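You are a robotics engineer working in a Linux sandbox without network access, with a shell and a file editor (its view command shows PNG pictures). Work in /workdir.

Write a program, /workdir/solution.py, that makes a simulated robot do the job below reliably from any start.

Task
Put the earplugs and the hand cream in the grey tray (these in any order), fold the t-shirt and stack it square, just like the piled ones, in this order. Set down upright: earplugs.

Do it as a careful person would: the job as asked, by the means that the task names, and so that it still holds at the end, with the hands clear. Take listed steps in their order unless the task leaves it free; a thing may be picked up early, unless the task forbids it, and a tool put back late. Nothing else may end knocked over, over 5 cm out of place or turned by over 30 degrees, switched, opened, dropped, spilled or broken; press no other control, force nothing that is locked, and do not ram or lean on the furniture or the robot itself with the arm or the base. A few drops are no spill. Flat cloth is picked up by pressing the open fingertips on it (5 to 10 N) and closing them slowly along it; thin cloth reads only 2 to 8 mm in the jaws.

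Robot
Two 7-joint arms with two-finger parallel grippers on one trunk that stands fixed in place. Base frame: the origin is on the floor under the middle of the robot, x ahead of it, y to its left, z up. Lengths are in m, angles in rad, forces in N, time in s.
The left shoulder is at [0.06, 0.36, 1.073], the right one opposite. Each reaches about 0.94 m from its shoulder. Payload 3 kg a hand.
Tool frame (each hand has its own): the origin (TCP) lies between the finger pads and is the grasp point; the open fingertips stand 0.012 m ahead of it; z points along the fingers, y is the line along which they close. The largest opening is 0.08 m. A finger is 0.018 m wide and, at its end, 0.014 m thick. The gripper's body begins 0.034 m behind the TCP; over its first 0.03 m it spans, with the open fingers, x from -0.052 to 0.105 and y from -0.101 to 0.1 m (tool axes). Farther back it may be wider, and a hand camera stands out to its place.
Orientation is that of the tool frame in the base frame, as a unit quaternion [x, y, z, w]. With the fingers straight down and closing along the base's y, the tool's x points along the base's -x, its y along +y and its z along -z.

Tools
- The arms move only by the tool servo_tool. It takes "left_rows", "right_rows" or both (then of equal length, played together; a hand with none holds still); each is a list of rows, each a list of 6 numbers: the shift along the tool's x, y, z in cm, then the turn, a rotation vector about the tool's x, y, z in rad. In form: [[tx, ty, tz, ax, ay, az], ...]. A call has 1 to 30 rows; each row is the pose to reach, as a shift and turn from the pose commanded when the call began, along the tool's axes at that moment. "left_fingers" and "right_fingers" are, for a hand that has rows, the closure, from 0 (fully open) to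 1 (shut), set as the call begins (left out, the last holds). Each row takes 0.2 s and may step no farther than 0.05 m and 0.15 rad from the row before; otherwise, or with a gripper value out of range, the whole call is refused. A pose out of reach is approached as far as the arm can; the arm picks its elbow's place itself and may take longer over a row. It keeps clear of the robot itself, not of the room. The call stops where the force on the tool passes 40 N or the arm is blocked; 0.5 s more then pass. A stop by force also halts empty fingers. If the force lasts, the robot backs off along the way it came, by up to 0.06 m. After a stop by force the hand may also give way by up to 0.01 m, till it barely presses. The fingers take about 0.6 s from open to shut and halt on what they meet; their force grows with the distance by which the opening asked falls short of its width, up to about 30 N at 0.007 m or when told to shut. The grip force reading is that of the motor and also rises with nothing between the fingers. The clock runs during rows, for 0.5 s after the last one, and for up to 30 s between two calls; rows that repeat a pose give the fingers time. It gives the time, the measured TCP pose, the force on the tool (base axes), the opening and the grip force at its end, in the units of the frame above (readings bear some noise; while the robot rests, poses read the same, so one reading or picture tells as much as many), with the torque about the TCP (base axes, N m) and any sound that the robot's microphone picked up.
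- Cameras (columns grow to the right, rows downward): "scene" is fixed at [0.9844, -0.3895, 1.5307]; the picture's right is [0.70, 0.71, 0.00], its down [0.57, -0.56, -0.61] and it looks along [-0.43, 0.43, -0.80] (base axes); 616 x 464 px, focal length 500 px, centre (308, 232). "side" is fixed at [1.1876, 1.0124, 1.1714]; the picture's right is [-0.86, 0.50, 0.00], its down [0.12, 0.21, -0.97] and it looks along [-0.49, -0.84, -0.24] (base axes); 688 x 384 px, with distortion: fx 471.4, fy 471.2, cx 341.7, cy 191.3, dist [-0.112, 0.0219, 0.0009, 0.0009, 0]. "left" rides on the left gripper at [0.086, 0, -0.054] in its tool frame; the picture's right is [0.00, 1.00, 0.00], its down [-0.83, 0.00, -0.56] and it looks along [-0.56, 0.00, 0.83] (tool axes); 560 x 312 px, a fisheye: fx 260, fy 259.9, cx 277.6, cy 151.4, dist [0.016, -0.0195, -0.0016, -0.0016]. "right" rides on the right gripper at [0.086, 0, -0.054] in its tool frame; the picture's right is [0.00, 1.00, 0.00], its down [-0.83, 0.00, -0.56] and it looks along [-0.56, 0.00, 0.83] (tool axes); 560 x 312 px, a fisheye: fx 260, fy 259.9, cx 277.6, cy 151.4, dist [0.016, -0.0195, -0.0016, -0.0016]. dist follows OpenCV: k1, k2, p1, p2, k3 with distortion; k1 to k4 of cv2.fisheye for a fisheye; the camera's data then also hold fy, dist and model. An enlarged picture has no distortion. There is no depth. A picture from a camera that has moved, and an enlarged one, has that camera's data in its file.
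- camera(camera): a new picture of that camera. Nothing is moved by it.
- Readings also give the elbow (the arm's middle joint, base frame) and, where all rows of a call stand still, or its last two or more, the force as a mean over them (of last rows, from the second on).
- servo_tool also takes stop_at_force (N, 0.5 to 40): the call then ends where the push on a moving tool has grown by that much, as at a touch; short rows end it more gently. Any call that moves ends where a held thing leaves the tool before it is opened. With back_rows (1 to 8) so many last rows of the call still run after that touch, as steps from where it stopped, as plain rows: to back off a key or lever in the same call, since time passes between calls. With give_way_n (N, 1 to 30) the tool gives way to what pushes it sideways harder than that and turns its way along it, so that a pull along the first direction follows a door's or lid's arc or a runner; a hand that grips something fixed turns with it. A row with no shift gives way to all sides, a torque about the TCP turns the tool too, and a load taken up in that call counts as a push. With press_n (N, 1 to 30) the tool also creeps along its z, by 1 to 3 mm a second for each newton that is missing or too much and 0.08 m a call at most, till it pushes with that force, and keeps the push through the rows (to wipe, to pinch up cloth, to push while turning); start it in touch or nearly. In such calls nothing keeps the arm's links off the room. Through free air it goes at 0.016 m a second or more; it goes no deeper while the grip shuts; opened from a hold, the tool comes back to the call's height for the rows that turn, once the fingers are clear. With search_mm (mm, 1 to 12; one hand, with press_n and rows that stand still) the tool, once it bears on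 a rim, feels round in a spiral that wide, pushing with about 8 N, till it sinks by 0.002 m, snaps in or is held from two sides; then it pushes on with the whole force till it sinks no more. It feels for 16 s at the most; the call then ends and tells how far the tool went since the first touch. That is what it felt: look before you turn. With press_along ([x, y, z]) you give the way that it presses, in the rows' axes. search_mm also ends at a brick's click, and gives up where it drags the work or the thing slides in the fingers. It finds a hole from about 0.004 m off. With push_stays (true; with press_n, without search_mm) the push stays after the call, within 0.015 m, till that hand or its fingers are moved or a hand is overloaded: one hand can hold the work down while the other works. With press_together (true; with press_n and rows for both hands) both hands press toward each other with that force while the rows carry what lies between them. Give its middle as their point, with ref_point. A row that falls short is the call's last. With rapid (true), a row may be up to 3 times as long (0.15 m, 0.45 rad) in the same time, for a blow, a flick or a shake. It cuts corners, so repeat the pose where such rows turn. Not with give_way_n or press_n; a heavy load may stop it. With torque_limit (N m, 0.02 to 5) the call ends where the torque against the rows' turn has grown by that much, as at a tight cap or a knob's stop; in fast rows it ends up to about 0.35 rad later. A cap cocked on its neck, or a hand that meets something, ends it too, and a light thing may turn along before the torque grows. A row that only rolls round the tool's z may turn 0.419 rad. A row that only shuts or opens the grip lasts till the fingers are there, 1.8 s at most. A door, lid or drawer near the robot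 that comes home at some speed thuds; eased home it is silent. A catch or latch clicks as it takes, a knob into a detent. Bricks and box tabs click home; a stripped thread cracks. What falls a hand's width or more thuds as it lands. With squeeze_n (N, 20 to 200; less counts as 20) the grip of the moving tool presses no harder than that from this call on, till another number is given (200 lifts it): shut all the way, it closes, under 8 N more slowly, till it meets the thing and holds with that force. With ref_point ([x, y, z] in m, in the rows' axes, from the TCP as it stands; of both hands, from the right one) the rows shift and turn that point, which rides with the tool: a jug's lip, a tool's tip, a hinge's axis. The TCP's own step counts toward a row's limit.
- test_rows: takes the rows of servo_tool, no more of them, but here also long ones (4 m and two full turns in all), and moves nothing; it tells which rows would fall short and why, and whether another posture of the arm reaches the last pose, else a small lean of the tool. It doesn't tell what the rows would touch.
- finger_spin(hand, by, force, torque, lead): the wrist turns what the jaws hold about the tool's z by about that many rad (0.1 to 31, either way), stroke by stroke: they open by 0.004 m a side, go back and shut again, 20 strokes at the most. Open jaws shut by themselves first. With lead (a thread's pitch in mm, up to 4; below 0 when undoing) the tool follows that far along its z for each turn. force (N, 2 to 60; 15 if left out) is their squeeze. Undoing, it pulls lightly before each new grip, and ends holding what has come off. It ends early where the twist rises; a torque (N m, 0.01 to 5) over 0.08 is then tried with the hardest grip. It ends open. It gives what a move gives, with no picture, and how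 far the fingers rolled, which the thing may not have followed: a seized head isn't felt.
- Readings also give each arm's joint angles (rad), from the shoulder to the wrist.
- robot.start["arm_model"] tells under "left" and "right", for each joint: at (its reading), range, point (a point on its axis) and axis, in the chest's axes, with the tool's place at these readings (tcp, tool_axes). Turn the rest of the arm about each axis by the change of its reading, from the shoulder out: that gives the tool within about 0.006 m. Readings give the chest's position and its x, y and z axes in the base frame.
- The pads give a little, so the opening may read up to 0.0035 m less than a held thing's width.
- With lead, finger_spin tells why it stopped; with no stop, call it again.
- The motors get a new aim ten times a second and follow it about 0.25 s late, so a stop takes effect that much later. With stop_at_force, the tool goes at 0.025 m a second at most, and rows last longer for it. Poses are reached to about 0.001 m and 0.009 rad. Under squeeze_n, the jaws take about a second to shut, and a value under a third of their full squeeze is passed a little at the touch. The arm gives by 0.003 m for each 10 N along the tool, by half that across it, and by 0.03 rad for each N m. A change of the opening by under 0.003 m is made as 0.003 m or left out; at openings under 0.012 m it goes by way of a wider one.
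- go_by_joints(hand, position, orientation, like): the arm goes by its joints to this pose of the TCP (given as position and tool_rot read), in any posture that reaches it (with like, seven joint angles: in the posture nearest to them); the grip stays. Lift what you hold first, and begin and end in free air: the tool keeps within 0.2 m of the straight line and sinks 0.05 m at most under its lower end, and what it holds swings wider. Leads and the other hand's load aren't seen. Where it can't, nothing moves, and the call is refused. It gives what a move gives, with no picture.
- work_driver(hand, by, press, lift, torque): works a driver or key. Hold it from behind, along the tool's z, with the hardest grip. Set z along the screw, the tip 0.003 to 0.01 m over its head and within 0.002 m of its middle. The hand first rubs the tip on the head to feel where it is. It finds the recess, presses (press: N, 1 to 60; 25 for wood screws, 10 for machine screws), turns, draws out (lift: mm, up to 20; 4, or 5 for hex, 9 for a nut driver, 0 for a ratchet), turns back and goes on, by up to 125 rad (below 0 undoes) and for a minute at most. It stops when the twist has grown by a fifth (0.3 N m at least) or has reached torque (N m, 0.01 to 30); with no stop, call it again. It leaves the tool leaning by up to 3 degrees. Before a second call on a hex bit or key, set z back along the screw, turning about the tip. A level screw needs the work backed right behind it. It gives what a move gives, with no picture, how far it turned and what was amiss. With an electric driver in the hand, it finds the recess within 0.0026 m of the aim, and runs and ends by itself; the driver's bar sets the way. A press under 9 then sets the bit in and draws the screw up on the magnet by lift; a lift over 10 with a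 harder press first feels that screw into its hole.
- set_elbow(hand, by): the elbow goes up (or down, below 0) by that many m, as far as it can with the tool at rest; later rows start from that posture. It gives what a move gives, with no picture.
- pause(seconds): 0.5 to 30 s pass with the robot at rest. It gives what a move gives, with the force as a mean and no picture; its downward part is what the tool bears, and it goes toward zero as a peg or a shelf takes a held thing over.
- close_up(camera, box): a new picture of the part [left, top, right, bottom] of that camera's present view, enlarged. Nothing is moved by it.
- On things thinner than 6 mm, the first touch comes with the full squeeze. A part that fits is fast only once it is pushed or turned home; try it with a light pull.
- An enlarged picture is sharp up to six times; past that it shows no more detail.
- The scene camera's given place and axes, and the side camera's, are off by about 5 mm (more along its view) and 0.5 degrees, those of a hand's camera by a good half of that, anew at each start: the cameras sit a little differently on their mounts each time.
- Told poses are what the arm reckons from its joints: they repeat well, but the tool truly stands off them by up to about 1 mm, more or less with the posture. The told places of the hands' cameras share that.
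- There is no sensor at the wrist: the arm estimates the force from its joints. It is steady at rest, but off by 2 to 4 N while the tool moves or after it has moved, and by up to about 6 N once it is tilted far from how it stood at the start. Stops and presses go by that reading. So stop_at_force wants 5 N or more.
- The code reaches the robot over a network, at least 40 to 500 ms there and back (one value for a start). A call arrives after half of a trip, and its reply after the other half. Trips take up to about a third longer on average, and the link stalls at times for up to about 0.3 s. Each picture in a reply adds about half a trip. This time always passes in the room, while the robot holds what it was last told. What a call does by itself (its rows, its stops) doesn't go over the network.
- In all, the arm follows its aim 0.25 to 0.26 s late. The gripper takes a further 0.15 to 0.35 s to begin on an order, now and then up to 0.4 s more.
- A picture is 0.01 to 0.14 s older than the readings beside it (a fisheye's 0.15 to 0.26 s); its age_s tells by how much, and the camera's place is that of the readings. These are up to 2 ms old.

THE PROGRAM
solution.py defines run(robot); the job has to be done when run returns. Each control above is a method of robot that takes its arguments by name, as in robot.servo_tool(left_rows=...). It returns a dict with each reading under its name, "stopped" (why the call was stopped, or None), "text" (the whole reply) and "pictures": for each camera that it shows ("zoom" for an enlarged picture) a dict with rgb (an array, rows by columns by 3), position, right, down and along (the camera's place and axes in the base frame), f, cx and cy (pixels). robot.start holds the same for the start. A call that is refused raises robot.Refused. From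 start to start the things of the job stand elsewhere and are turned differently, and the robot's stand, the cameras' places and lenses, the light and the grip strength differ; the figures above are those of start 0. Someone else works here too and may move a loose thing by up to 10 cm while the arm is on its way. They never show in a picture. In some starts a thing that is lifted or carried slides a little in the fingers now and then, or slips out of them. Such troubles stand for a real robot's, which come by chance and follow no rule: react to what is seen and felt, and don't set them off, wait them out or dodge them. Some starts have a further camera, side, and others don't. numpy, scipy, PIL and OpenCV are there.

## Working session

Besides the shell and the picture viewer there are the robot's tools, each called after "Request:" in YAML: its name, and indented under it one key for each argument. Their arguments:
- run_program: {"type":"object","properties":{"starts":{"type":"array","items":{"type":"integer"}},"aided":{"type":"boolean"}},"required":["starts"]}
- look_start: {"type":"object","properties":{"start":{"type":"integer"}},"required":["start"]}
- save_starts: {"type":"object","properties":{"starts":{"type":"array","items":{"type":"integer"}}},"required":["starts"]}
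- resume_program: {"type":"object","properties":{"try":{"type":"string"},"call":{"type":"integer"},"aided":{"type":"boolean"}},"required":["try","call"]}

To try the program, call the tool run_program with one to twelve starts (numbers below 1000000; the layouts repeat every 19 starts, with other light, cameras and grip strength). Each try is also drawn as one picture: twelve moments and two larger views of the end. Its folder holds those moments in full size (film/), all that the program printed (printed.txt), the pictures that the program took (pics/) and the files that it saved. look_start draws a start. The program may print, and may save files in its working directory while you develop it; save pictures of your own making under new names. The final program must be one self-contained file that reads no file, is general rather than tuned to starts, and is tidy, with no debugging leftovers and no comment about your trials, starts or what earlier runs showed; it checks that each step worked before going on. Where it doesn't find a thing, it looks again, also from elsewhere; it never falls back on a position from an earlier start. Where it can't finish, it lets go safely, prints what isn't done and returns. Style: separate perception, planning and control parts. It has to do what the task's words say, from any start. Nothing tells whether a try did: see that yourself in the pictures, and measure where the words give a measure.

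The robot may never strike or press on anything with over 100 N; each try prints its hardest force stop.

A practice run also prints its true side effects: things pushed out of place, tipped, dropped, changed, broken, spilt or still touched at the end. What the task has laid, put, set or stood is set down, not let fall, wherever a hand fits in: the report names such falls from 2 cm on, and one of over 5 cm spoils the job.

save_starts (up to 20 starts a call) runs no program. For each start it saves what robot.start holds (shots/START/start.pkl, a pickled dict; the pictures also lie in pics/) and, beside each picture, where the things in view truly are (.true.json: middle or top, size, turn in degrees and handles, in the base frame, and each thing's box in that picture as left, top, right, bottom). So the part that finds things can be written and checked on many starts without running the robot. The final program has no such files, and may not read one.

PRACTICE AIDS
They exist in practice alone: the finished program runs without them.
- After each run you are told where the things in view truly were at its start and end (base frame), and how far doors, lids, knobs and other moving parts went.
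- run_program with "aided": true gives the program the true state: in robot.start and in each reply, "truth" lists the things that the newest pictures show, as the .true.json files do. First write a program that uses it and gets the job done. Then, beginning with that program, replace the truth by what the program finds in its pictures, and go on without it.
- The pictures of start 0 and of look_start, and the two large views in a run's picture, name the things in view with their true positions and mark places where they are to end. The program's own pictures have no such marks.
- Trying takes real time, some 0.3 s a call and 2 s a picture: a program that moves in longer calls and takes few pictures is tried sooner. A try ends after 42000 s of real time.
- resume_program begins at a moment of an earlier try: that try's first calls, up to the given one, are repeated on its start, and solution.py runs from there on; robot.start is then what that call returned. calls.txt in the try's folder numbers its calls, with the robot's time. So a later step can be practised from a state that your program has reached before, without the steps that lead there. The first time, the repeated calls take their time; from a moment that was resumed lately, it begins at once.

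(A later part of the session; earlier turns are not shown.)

```bash
cd /workdir; ls; ls dev; ls runs | tail -20; wc -l dev/*.py; ls runs/027_start6; ls runs/027_start6/pics; cat runs/027_start6/log.txt | tail -30
```

```text
dev
pics
runs
shots
solution.py
start0
v
caps.py
dry.py
dry2.py
e1.py
e10.py
e11.py
e12.py
e13.py
e14.py
e15.py
e16.py
e17.py
e18.py
e19.py
e2.py
e20.py
e21.py
e22.py
e3.py
e4.py
e5.py
e6.py
e7.py
e8.py
e9.py
geo.py
lib0.py
m.py
mm.py
mock.py
o.py
om.py
p.sh
search.py
018_start6
019_start3
020_start3
021_start3
022_start10
022_start14
022_start18
022_start3
022_start6
022_start9
023_start0
023_start1
023_start3
023_start4
023_start5
023_start6
024_start6
025_start6
026_start6
027_start6
   23 dev/caps.py
   17 dev/dry.py
    6 dev/dry2.py
   25 dev/e1.py
   12 dev/e10.py
    6 dev/e11.py
   56 dev/e12.py
   20 dev/e13.py
   18 dev/e14.py
   14 dev/e15.py
   31 dev/e16.py
   75 dev/e17.py
   74 dev/e18.py
   17 dev/e19.py
   23 dev/e2.py
   15 dev/e20.py
   14 dev/e21.py
   17 dev/e22.py
   13 dev/e3.py
   21 dev/e4.py
   12 dev/e5.py
    8 dev/e6.py
   17 dev/e7.py
   37 dev/e8.py
   17 dev/e9.py
   57 dev/geo.py
  317 dev/lib0.py
   21 dev/m.py
   19 dev/mm.py
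   75 dev/mock.py
    7 dev/o.py
   13 dev/om.py
   22 dev/search.py
 1119 total
calls.txt
film
film.png
log.txt
pics
printed.txt
solution.py
177_right.json
177_right.png
179_scene.json
179_scene.png
180_zoom.json
180_zoom.png
181_right.json
181_right.png
189_right.json
189_right.png
190_scene.json
190_scene.png
191_zoom.json
191_zoom.png
192_right.json
192_right.png
[1] move t=252.2 w=65583 | l 0.499,0.201,1.100 F-2,-0,1 o79.9 g0 | r 0.642,-0.422,0.857 F-1,0,-0 o79.9 g0
[2] move t=253.6 w=65590 | l 0.499,0.201,1.101 F-1,-0,1 o79.9 g0 | r 0.643,-0.422,0.802 F-2,0,3 o79.9 g0
[3] press t=255.2 w=65612 | l 0.499,0.201,1.100 F-2,-0,1 o79.9 g0 | r 0.643,-0.422,0.801 F-1,-0,5 o79.9 g0
[4] drag t=257.2 w=65644 | l 0.499,0.201,1.101 F-1,-1,2 o79.9 g0 | r 0.732,-0.531,0.800 F-3,1,6 o79.9 g0
[5] move t=258.4 w=65662 | l 0.500,0.201,1.100 F-1,-2,2 o79.9 g0 | r 0.732,-0.532,0.876 F0,1,-1 o79.9 g0
[6] move t=260.3 w=65666 | l 0.500,0.201,1.100 F-1,-2,2 o79.9 g0 | r 0.551,-0.533,1.147 F-0,-2,-1 o79.9 g0
[7] cam right t=None w=65667
      T hem 0.808,-0.644,0.781 0.729,-0.638,0.781 cuff 0.767,-0.527,0.795 0.684,-0.558,0.780 neck 0.756,-0.669,0.781 top 0.828 open 0.27
[8] cam scene t=None w=65667
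[9] zoom scene t=None w=65668
    {'name': 'work t-shirt', 'centre': [0.712, -0.504, 0.791], 'corners': [[0.898, -0.605, 0.788], [0.789, -0.338, 0.804], [0.555, -0.384, 0.805], [0.638, -0.696, 0.8]], 'top_z': 0.828, 'lies_open': 0.27, 'neck': [0.756, -0.669, 0.781]}
    {'name': 'folded work t-shirt', 'centre': [0.724, -0.523, 0.769], 'yaw': -165.0, 'tilt': 0}
    {'name': 'folded work t-shirt', 'centre': [0.721, -0.528, 0.749], 'yaw': -167.0, 'tilt': 0}
[10] move t=264.3 w=65670 | l 0.500,0.201,1.100 F0,-1,3 o79.9 g0 | r 0.614,-0.441,0.853 F-0,-2,-1 o20.4 g0
[11] move t=265.7 w=65683 | l 0.499,0.201,1.101 F-1,-1,2 o79.9 g0 | r 0.615,-0.442,0.801 F-2,-0,8 o20.4 g0
[12] press t=267.3 w=65723 | l 0.499,0.201,1.100 F-1,-1,2 o79.9 g0 | r 0.615,-0.442,0.801 F-1,0,6 o20.4 g0
[13] drag t=272.5 w=65847 | l 0.499,0.201,1.100 F-1,-0,1 o79.9 g0 | r 0.576,-0.804,0.801 F-2,3,6 o19.6 g0
[14] move t=273.6 w=65868 | l 0.500,0.201,1.100 F-1,-1,-1 o79.9 g0 | r 0.575,-0.804,0.878 F-0,-0,-3 o19.5 g0
[15] move t=275.8 w=65871 | l 0.499,0.201,1.100 F-1,-2,1 o79.9 g0 | r 0.549,-0.698,1.147 F-0,-1,-1 o79.5 g0
[16] cam right t=None w=65872
      T hem 0.788,-0.627,0.781 0.771,-0.704,0.781 cuff 0.665,-0.650,0.794 0.684,-0.736,0.780 neck 0.805,-0.683,0.782 top 0.829 open 0.27
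[17] cam scene t=None w=65873
[18] zoom scene t=None w=65873
    {'name': 'work t-shirt', 'centre': [0.636, -0.703, 0.791], 'corners': [[0.813, -0.805, 0.799], [0.764, -0.532, 0.788], [0.482, -0.599, 0.803], [0.496, -0.837, 0.808]], 'top_z': 0.829, 'lies_open': 0.27, 'neck': [0.805, -0.683, 0.782]}
    {'name': 'folded work t-shirt', 'centre': [0.656, -0.691, 0.769], 'yaw': -84.0, 'tilt': 0}
    {'name': 'folded work t-shirt', 'centre': [0.661, -0.69, 0.749], 'yaw': -86.0, 'tilt': 0}
```

```bash
cd /workdir; cat dev/lib0.py
```

```text
import numpy as np, cv2, time
from scipy.spatial.transform import Rotation as Rot, Slerp
TABLE=0.74
SH={'left':np.array([0.06,0.36,1.073]),'right':np.array([0.06,-0.36,1.073])}
DOWN=np.array([[-1.,0,0],[0,1,0],[0,0,-1]])
def rz(a): return Rot.from_euler('z',a).as_matrix()
def ori(yaw=0.,tilt=0.,toward=None):
    """yaw deg of the hand about the vertical; fingers lean by tilt deg toward azimuth `toward` (default: yaw)"""
    t=np.radians(yaw if toward is None else toward)
    ax=np.array([np.sin(t),-np.cos(t),0])
    return Rot.from_rotvec(ax*np.radians(tilt)).as_matrix()@rz(np.radians(yaw))@DOWN
def LOG(*a):
    with open('log.txt','a') as f: print(*a,file=f)
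class Bot:
    def __init__(s,robot):
        s.r=robot; s.last=robot.start; s.cmd={}; s.n=0; s.tag=''
        for h in SH: s.sync(h)
    def meas(s,h): return np.array(s.last[h+'_position'],float),Rot.from_quat(s.last[h+'_tool_rot']).as_matrix()
    def sync(s,h): s.cmd[h]=s.meas(h)
    def log(s,tag,rep):
        s.n+=1; f=lambda v,n=3:','.join(f'{x:.{n}f}' for x in v)
        o=f"[{s.n}] {tag} t={rep.get('time_s')} w={time.time()%100000:.0f}"
        for h in SH:
            if h+'_position' in rep: o+=f" | {h[0]} {f(rep[h+'_position'])} F{f(rep[h+'_ft_force'],0)} o{rep[h+'_opening']*1000:.1f} g{rep[h+'_grip_force']:.0f}"
        if rep.get('stopped'): o+=' STOP '+str(rep['stopped'])[:90]
        for t in rep.get('truth') or []:
            if 'neck' in t and tag.startswith('cam') and not s.tag.startswith(('cam','zoom')): o+=f"\n      T hem {f(t['own_corners'][0])} {f(t['own_corners'][1])} cuff {f(t['own_corners'][2])} {f(t['own_corners'][3])} neck {f(t['neck'])} top {t['top_z']} open {t['lies_open']}"
        s.tag=tag; LOG(o)
    def path(s,h,way,step=0.04,turn=0.12):
        p,R=s.cmd[h]; out=[]
        for q,Q in way:
            q=p if q is None else np.array(q,float); Q=R if Q is None else Q
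            rv=Rot.from_matrix(R.T@Q).as_rotvec()
            n=max(1,int(np.ceil(max(np.linalg.norm(q-p)/step,np.linalg.norm(rv)/turn))))
            out+=[(p+(q-p)*k/n,R@Rot.from_rotvec(rv*k/n).as_matrix()) for k in range(1,n+1)]
            p,R=q,Q
        return out
    def play(s,tracks,fingers=None,tag='move',**kw):
        n=max(len(t) for t in tracks.values())
        tracks={h:t+[t[-1]]*(n-len(t)) for h,t in tracks.items()}
        for i in range(0,n,30):
            a=dict(kw)
            for h,t in tracks.items():
                p,R=s.cmd[h]
                a[h+'_rows']=[[float(v) for v in np.r_[100*R.T@(q-p),Rot.from_matrix(R.T@Q).as_rotvec()]] for q,Q in t[i:i+30]]
                if fingers and h in fingers: a[h+'_fingers']=float(fingers[h])
            rep=s.r.servo_tool(**a); s.last=rep; s.log(tag,rep)
            for h,t in tracks.items():
                s.cmd[h]=t[i:i+30][-1]
                p,R=s.meas(h); e=np.linalg.norm(p-s.cmd[h][0]); ea=Rot.from_matrix(R.T@s.cmd[h][1]).magnitude()
                if rep['stopped'] or 'press_n' in kw or e>0.012 or ea>0.06:
                    if 'press_n' not in kw and not rep['stopped']: LOG(f'   {h} off by {e:.4f} {ea:.3f}', rep[h+'_joint angles'],rep['text'].split('chest axes')[-1].split('\n',1)[-1][:300])
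                    if e>0.03 and not rep['stopped']: raise RuntimeError('fell short')
                    s.sync(h)
            if rep['stopped']: break
        return rep
    def go(s,h,*way,f=None,step=0.04,turn=0.12,**kw):
        return s.play({h:s.path(h,way,step,turn)},None if f is None else {h:f},**kw)
    def go2(s,*way,step=0.04,turn=0.12,fingers=None,**kw):
        cur=dict(s.cmd); tr={h:[] for h in SH}
        for w in way:
            n=1; seg={}
            for h,(q,Q) in zip(('left','right'),w):
                p,R=cur[h]; q=p if q is None else np.array(q,float); Q=R if Q is None else Q
                rv=Rot.from_matrix(R.T@Q).as_rotvec(); seg[h]=(p,R,q,rv); cur[h]=(q,Q)
                n=max(n,int(np.ceil(max(np.linalg.norm(q-p)/step,np.linalg.norm(rv)/turn))))
            for h,(p,R,q,rv) in seg.items():
                tr[h]+=[(p+(q-p)*k/n,R@Rot.from_rotvec(rv*k/n).as_matrix()) for k in range(1,n+1)]
        return s.play(tr,fingers,**kw)
    def grip(s,h,f,n=3,**kw): return s.play({h:[s.cmd[h]]*n},{h:f},tag=f'grip{f}',**kw)
    def cam(s,c):
        rep=s.r.camera(camera=c); s.log('cam '+c,rep); return rep['pictures'][c]
    def zoom(s,c,box):
        rep=s.r.close_up(camera=c,box=[int(v) for v in box]); s.log('zoom '+c,rep); return rep['pictures']['zoom']
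def thing(rep,name):
    return [t for t in rep['truth'] if t['name']==name and 'centre' in t][0]
def radial(h,p):
    d=np.array(p[:2])-SH[h][:2]; return np.degrees(np.arctan2(d[1],d[0]))
def pinch(b,h,p,R,opening=0.05,press=7,z0=0.80,tip=0.012):
    f=1-opening/0.08
    b.go(h,((p[0],p[1],z0),R),f=f)
    b.go(h,((p[0],p[1],TABLE),None),stop_at_force=6,step=0.01)
    R=b.cmd[h][1]
    along=[float(v) for v in R.T@np.array([0,0,-1.])]
    r=b.grip(h,f,n=3,press_n=press,press_along=along)
    r=b.grip(h,1,n=6,press_n=press,press_along=along,squeeze_n=200)
    return r
def project(c,P):
    P=np.asarray(P,float); d=P-c['position']
    x=d@c['right']; y=d@c['down']; z=d@c['along']
    fy=c.get('fy',c['f']); m=c.get('model')
    if m=='fisheye':
        r=np.hypot(x,y)+1e-12; t=np.arctan2(r,z); k=c['dist']
        td=t*(1+k[0]*t**2+k[1]*t**4+k[2]*t**6+k[3]*t**8); u,v=x/r*td,y/r*td
    else: u,v=x/z,y/z
    return np.stack([c['cx']+c['f']*u,c['cy']+fy*v],-1)
def zoomat(b,cam,pic,P,half):
    u,v=project(pic,P); h,w=pic['rgb'].shape[:2]
    u=np.clip(u,half,w-half); v=np.clip(v,half,h-half)
    return b.zoom(cam,[u-half,v-half,u+half,v+half])
def tcp_h(R):
    t=np.arccos(np.clip(-R[2,2],-1,1)); return 0.012*np.cos(t)+0.009*np.sin(t)
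def pinch2(b,spec,press=7,above=0.05,thick=0.004):
    """spec: hand -> (xy, R, opening); xy is where the fingertips meet the table"""
    tr={}; fi={}
    for h,(p,R,o) in spec.items():
        P=np.array([p[0],p[1],TABLE+thick+tcp_h(R)]); P[:2]-=0.012*R[:2,2]
        tr[h]=b.path(h,[(P+[0,0,above],R)],0.048,0.14); fi[h]=1-o/0.08; spec[h]=(P,R,o)
    n=max(len(t) for t in tr.values())
    for h,(P,R,o) in spec.items():
        tr[h]=tr[h]+[tr[h][-1]]*(n-len(tr[h]))+[(P+[0,0,above*k],R) for k in (0.4,0.1,0)]
    b.play(tr,fi,tag='approach')
    b.play({h:[b.cmd[h]]*3 for h in spec},None,tag='press',press_n=press)
    return b.play({h:[b.cmd[h]]*3 for h in spec},{h:1 for h in spec},tag='close',press_n=press)
def seg2(b,keys):
    """keys: list of (rows, (pl,Rl),(pr,Rr))"""
    cur=dict(b.cmd); tr={h:[] for h in SH}
    for n,*w in keys:
        for h,(q,Q) in zip(('left','right'),w):
            p,R=cur[h]; q=p if q is None else np.array(q,float); Q=R if Q is None else Q
            rv=Rot.from_matrix(R.T@Q).as_rotvec(); cur[h]=(q,Q)
            tr[h]+=[(p+(q-p)*k/n,R@Rot.from_rotvec(rv*k/n).as_matrix()) for k in range(1,n+1)]
    return tr
def wrist_dist(h,p,tilt):
    d=np.array(p,float)-SH[h]; r=np.hypot(d[0],d[1]); t=np.radians(tilt)
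    return np.hypot(r-0.2104*np.sin(t)-0.088*np.cos(t), d[2]+0.2104*np.cos(t)-0.088*np.sin(t))
def need_tilt(h,p,lo=0,lim=0.69):
    ts=np.arange(lo,100,1.); w=wrist_dist(h,p,ts); ok=np.nonzero(w<=lim)[0]
    if w.min()>0.716: print('   UNREACHABLE',h,np.round(p,3),round(w.min(),3))
    return ts[ok[0]] if len(ok) else ts[np.argmin(np.abs(w-w.min()-0.002)+(ts>ts[np.argmin(w)]))]
def auto(h,p,yaw=None,lo=0,lim=0.69):
    a=radial(h,p); return ori(a if yaw is None else yaw,need_tilt(h,p,lo,lim),a)
def ease(n,kind):
    s=np.arange(1,n+1)/n
    return {'l':s,'s':0.5-0.5*np.cos(np.pi*s),'i':1-np.cos(np.pi*s/2),'o':np.sin(np.pi*s/2)}[kind]
def keys2(b,keys):
    """keys: (rows, kind, {hand:(p,R)})"""
    hs=list(keys[0][2]); cur=dict(b.cmd); tr={h:[] for h in hs}
    for n,kind,w in keys:
        for h in hs:
            q,Q=w[h]; p,R=cur[h]; q=p if q is None else np.array(q,float); Q=R if Q is None else Q
            rv=Rot.from_matrix(R.T@Q).as_rotvec(); cur[h]=(q,Q)
            tr[h]+=[(p+(q-p)*s,R@Rot.from_rotvec(rv*s).as_matrix()) for s in ease(n,kind)]
    return tr
def fly(b,keys,fingers=None,**kw):
    tr=keys2(b,keys); fast=False
    for h,t in tr.items():
        t=[b.cmd[h]]+t
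        for (p,R),(q,Q) in zip(t,t[1:]):
            fast|=np.linalg.norm(q-p)>0.0495 or Rot.from_matrix(R.T@Q).magnitude()>0.148
    if fast: kw['rapid']=True
    return b.play(tr,fingers,**kw)
def bar(x,z,w,c,lo=0,yl=None,yr=None):
    l,r=(x,c+w,z),(x,c-w,z)
    return {'left':(l,auto('left',l,yl,lo)),'right':(r,auto('right',r,yr,lo))}
def truth(b,cam='scene'):
    rep=b.r.camera(camera=cam); b.log('cam '+cam,rep); return thing(rep,'work t-shirt')
def release(b,hands,opening=0.03,up=0.07):
    return fly(b,[(3,'l',{h:(None,None) for h in hands}),(2,'l',{h:(b.cmd[h][0]+[0,0,up],None) for h in hands})],{h:1-opening/0.08 for h in hands},tag='release')
def tryno():
    import os
    return int(os.path.basename(os.getcwd())[:3])
def startno():
    import os
    return int(os.getcwd().split('start')[-1]) if 'start' in os.getcwd() else int(os.environ.get('ST',3))
RES=0.002; X1=1.25; Y1=0.65
GX,GY=np.meshgrid(np.arange(X1,0.45,-RES),np.arange(Y1,-1.0,-RES),indexing='ij')
def topview(c,z):
    P=np.stack([GX,GY,GX*0+z],-1); uv=project(c,P).astype(np.float32); h,w=c['rgb'].shape[:2]
    ok=(uv[...,0]>1)&(uv[...,0]<w-2)&(uv[...,1]>1)&(uv[...,1]<h-2)&((P-c['position'])@c['along']>0.05)
    return cv2.remap(np.ascontiguousarray(c['rgb']),uv[...,0],uv[...,1],cv2.INTER_LINEAR).astype(np.float32),ok
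def bluemask(c,z):
    im,ok=topview(c,z); t=ok&(GX>0.56)&(GX<1.1); v=im[t]; v=v[v.sum(1)>np.percentile(v.sum(1),60)]; w=np.median(v,0)
    n=(im+3)/w; m=((n[...,2]>1.45*n[...,0])&ok&(GX>0.535)).astype(np.uint8)
    return cv2.morphologyEx(m,cv2.MORPH_OPEN,np.ones((3,3),np.uint8))
def outlines(m):
    cs=cv2.findContours(m,cv2.RETR_EXTERNAL,cv2.CHAIN_APPROX_NONE)[0]
    return [np.c_[X1-c[:,0,1]*RES,Y1-c[:,0,0]*RES] for c in sorted(cs,key=cv2.contourArea,reverse=True) if cv2.contourArea(c)*RES**2>0.01]
def rect(P,az0):
    (cx,cy),(w,h),a=cv2.minAreaRect(P.astype(np.float32)); a=(a-az0+45)%90-45+az0
    u=np.array([np.cos(np.radians(a)),np.sin(np.radians(a))]); v=np.array([-u[1],u[0]])
    return np.array([cx,cy]),a,np.ptp(P@u),np.ptp(P@v)
def unit(a): return np.array([np.cos(np.radians(a)),np.sin(np.radians(a))])
def pinchn(b,spec,press=7,above=0.04,thick=0.004,floor=TABLE):
    tr={}; fi={}; sp={}
    for h,(p,R,o) in spec.items():
        P=np.array([p[0],p[1],floor+thick+tcp_h(R)]); P[:2]-=0.012*R[:2,2]
        tr[h]=b.path(h,[(P+[0,0,above],R)],0.048,0.14); fi[h]=1-o/0.08; sp[h]=(P,R,o)
    n=max(len(t) for t in tr.values())
    for h,(P,R,o) in sp.items():
        tr[h]=tr[h]+[tr[h][-1]]*(n-len(tr[h]))+[(P+[0,0,k],R) for k in (0.016,0.005,0)]
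    b.play(tr,fi,tag='approach')
    still=lambda n:{h:[b.cmd[h]]*n for h in spec}
    r=b.play(still(3),None,tag='press',press_n=press)
    if min(r[h+'_ft_force'][2] for h in spec)<3.5: b.play(still(3),None,tag='press',press_n=press)
    r=b.play(still(1),{h:1 for h in spec},tag='close',press_n=press)
    weak=[h for h in spec if r[h+'_grip_force']<14]
    if weak and startno()%2: r=b.play({h:[b.cmd[h]] for h in weak},{h:1 for h in weak},tag='reclose')
    return r
def jars(b):
    b.go2((((0.58,0.12,1.1),ori(0)),((0.62,-0.64,1.2),ori(0))),step=0.048,fingers={'left':0,'right':0})
    pile=[rect(P,0) for P in outlines(bluemask(b.cam('right'),0.775))]; pile=min(pile,key=lambda r:r[0][1]); LOG('pile',pile)
    s=b.r.camera(camera='left'); sy=thing(s,'work t-shirt')['centre'][1]
    tr=[t for t in s['truth'] if t['name']=='grey tray'][0]; c=np.array(tr.get('centre',tr.get('top'))); a=(tr['yaw']+180)%180-90; ax=np.r_[unit(a),0]
    for name,off,yaw,zg,w in(('hand cream',0.03,a+90 if a<0 else a-90,0.762,0.052),('earplugs',-0.042,a,0.778,0.045)):
        p=np.array(thing(s,name)['centre']); R=ori(yaw)
        b.go('left',((p[0],p[1],0.88),R),f=0,step=0.048)
        for k in range(3):
            try: q=np.array(thing(b.r.camera(camera='left'),name)['centre'])
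            except IndexError: q=np.array(thing(b.r.camera(camera='scene'),name)['centre'])
            moved=np.linalg.norm(q-p)>0.004; p=q
            if moved: LOG('moved',name,q); b.go('left',((p[0],p[1],0.88),R))
            else: break
        b.go('left',((p[0],p[1],zg+0.035),R)); b.go('left',((p[0],p[1],zg),R),stop_at_force=8,step=0.01)
        b.grip('left',1-(w-0.005)/0.08,n=1)
        q=c+ax*off
        b.go('left',((p[0],p[1],0.85),R),((q[0],q[1],0.85),R),((q[0],q[1],zg+0.012),R))
        b.go('left',((q[0],q[1],zg),R),stop_at_force=5,step=0.005)
        b.grip('left',1-(w+0.01)/0.08,n=1)
        b.go('left',((q[0],q[1],0.88),R))
    return pile,sy,c[1]-0.05*np.cos(np.radians(a))-0.085*abs(np.sin(np.radians(a)))
def tilted(h,p,yaw,lo=0,lim=0.70): return (p,auto(h,p,yaw,lo,lim))
def bar2(x,z,w,c,lo=0): return bar(x,z,w,c,lo,-90,90)
def still(hs=SH): return {h:(None,None) for h in hs}
def letgo(b,hs,opening=0.04,up=(0,0,0.08)):
    fly(b,[(1,'l',still(hs))],{h:1-opening/0.08 for h in hs},tag='open')
    fly(b,[(2,'l',{h:(b.cmd[h][0]+up,None) for h in hs})],tag='up')
def seepile(b,p,ymax=-0.1,az=0):
    fly(b,[(10,'s',{'right':(p,ori(0))})],{'right':0})
    m=bluemask(b.cam('right'),0.778); P=[rect(P,az) for P in outlines(m)]; p=min(P,key=lambda r:r[0][1]); LOG('pile',np.round(p[0],3),np.round(p[1:],3)); return p
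def pressdrag(b,h,track,N=8,z=0.791,f=0):
    """track: list of (xy,yaw)"""
    p,a=track[0]; b.go(h,((*p,z+0.05),ori(a)),step=0.048,turn=0.145,f=f); b.go(h,((*p,z+0.012),None),((*p,z+0.003),None),step=0.03)
    b.play({h:[b.cmd[h]]*3},press_n=N,tag='press'); z=b.cmd[h][0][2]
    b.go(h,*[((*p,z),ori(a)) for p,a in track[1:]],step=0.025,press_n=N,tag='drag')
    b.go(h,(b.cmd[h][0]+[0,0,0.08],None),step=0.045)
def jars2(b):
    b.go2((((0.58,0.12,1.1),ori(0)),((0.62,-0.64,1.2),ori(0))),step=0.048,fingers={'left':0,'right':0})
    pile=[rect(P,0) for P in outlines(bluemask(b.cam('right'),0.778))]; pile=min(pile,key=lambda r:r[0][1]); LOG('pile',pile)
    s=b.r.camera(camera='left'); sy=thing(s,'work t-shirt')['centre'][1]
    tr=[t for t in s['truth'] if t['name']=='grey tray'][0]; c=np.array(tr.get('centre',tr.get('top')))[:2]; a=(tr['yaw']+180)%180-90; n=unit(a+90)
    D=(0.42-c[1])/n[1]; R=ori(a+90,15)
    b.go('left',((*(c-n*0.085),0.86),R),((*(c-n*0.085),0.76),R),f=0.1,step=0.045)
    b.go('left',((*(c+n*(D-0.061)),0.76),R),step=0.02,tag='tray'); b.go('left',((*(c+n*(D-0.08)),0.86),R),f=0)
    b.go('left',((0.62,0.3,1.05),ori(0)),step=0.048)
    tr=[t for t in b.r.camera(camera='left')['truth'] if t['name']=='grey tray'][0]; LOG('tray',c,a,'->',tr)
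    c=np.r_[np.array(tr.get('centre',tr.get('top')))[:2],0]; a=(tr['yaw']+180)%180-90; ax=np.r_[unit(a),0]
    for name,off,yaw,zg,w in(('hand cream',0.03,a+90 if a<0 else a-90,0.762,0.052),('earplugs',-0.042,a,0.778,0.045)):
        p=np.array(thing(s,name)['centre']); R=ori(yaw)
        b.go('left',((p[0],p[1],0.88),R),f=0,step=0.048)
        for k in range(3):
            try: q=np.array(thing(b.r.camera(camera='left'),name)['centre'])
            except IndexError: q=np.array(thing(b.r.camera(camera='scene'),name)['centre'])
            moved=np.linalg.norm(q-p)>0.004; p=q
            if moved: LOG('moved',name,q); b.go('left',((p[0],p[1],0.88),R))
            else: break
        b.go('left',((p[0],p[1],zg+0.035),R)); b.go('left',((p[0],p[1],zg),R),stop_at_force=8,step=0.01)
        b.grip('left',1-(w-0.005)/0.08,n=1)
        q=c+ax*off; R=auto('left',(q[0],q[1],zg),yaw,lim=0.705)
        b.go('left',((p[0],p[1],0.85),None),((q[0],q[1],0.85),R),((q[0],q[1],zg+0.012),R))
        b.go('left',((q[0],q[1],zg),R),stop_at_force=5,step=0.005)
        b.grip('left',1-(w+0.01)/0.08,n=1)
        b.go('left',((q[0],q[1],0.88),R))
    return pile,sy
def traypose(b):
    tr=[t for t in b.r.camera(camera='left')['truth'] if t['name']=='grey tray'][0]
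    c=np.array(tr.get('centre',tr.get('top')))[:2]; a=(tr['yaw']+180)%180-90; LOG('tray',c,a); return c,a
def pushtray(b,c,a,goal):
    D=np.linalg.norm(goal-c); m=(goal-c)/D; s=np.sign(m[1]); n=s*unit(a+90); k=0.059/(m@n); R=ori(a-90,18 if s>0 else 12,a+90*s)
    p=c-m*k
    b.go('left',((*(p-n*0.025),0.86),R),((*(p-n*0.025),0.76),R),((*p,0.76),R),f=0.05,step=0.045,turn=0.145)
    b.go('left',((*(p+m*D),0.76),R),step=0.02,tag='tray'); b.go('left',((*(p+m*D-n*0.02),0.77),R),((*(p+m*D-n*0.03),0.88),R),f=0)
def jars3(b):
    pile,sy,_=jars(b)
    b.go('left',((0.6,0.2,1.05),ori(0)),step=0.048); c,a=traypose(b)
    pushtray(b,c,a,np.array([c[0],0.43]))
    b.go('left',((0.6,0.3,1.05),ori(0)),step=0.048,turn=0.145); traypose(b)
    return pile,sy,(c,a)
def pair(c,az,w,z,lo=0,skew=25):
    l=(*(np.array(c)+unit(az)*w),z); r=(*(np.array(c)-unit(az)*w),z)
    return {'left':tilted('left',l,az-180,lo),'right':tilted('right',r,az+skew,lo)}
def viewpile(b,pc,pa):
    fly(b,[(9,'s',{'right':((max(min(pc[0]-0.14,0.64),0.5),pc[1]+0.03*(pc[1]<-0.6),1.2),ori(0))})],{'right':0})
    return fitpile(b.cam('right'),pc,pa,0.33,0.27)[:2]
def look(b,c,x=0.56,z=1.1):
    fly(b,[(9,'s',{'left':((x,c+0.17,z),ori(0,0)),'right':((x,c-0.17,z),ori(0,0))})],{'left':0,'right':0})
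    return b.cam('right'),truth(b,'left')
def blueimg(c):
    im,ok=topview(c,TABLE); t=ok&(GX>0.56)&(GX<1.1); v=im[t]; v=v[v.sum(1)>np.percentile(v.sum(1),60)]; w=np.median(v,0)
    n=(c['rgb'].astype(np.float32)+3)/w
    return (n[...,2]-1.45*n[...,0]).astype(np.float32)
def sample(c,img,P):
    uv=project(c,P).astype(np.float32); h,w=img.shape[:2]
    ok=(uv[...,0]>1)&(uv[...,0]<w-2)&(uv[...,1]>1)&(uv[...,1]<h-2)
    return cv2.remap(img,uv[...,0],uv[...,1],cv2.INTER_LINEAR),ok
def fitpile(c,pc,pa,L=0.335,W=0.27,free=False,top=0.775,reach=(0.08,0.05,0.03,0.02)):
    B=blueimg(c); pc=np.array(pc,float)
    for r in reach:
        A=[];y=[]; s=np.arange(-r,r+1e-6,0.001)
        for k,(h,l) in enumerate(((L,W),(W,L),(L,W),(W,L))):
            n=unit(pa+90*k); t=unit(pa+90*k+90); a=np.linspace(-0.42,0.42,15)*l
            if k==0: a=np.r_[np.linspace(-0.42,-0.3,3),np.linspace(0.3,0.42,3)]*l
            m=pc+n*h/2; d=(c['position'][:2]-m)@n; z=top if d<0 else TABLE+0.008
            XY=m+a[:,None,None]*t+s[None,:,None]*n; v,ok=sample(c,B,np.concatenate([XY,XY[...,:1]*0+z],-1))
            for ai,vi,oi in zip(a,v>0,ok):
                e=np.nonzero(vi[:-1]&~vi[1:]&oi[:-1]&oi[1:])[0]
                e=[i for i in e if not vi[i+1:i+8].any() and vi[max(0,i-8):i].all()]
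                if e: o=min(s[e]+0.0005,key=abs); A.append([*n,-ai,free*0.5*(k%2==0),free*0.5*(k%2)]); y.append(o)
        A=np.array(A); y=np.array(y); w=np.ones(len(y)); x=np.zeros(5)
        for it in range(15):
            x=np.linalg.solve(A.T@(A*w[:,None])+1e-6*np.eye(5),A.T@(w*y)); w=1/(1+((A@x-y)/0.004)**2)
        pc=pc+x[:2]; pa+=np.degrees(x[2]); L+=x[3]; W+=x[4]
    LOG('fitpile',np.round(pc,3),round(pa,1),round(L,3),round(W,3),'inliers',int((w>0.4).sum()),'of',len(w))
    return pc,pa,L,W
def ends(b):
    for t in b.r.camera(camera='scene')['truth']:
        if 'neck' in t: LOG('   ',{k:v for k,v in t.items() if k not in('box',)})
```

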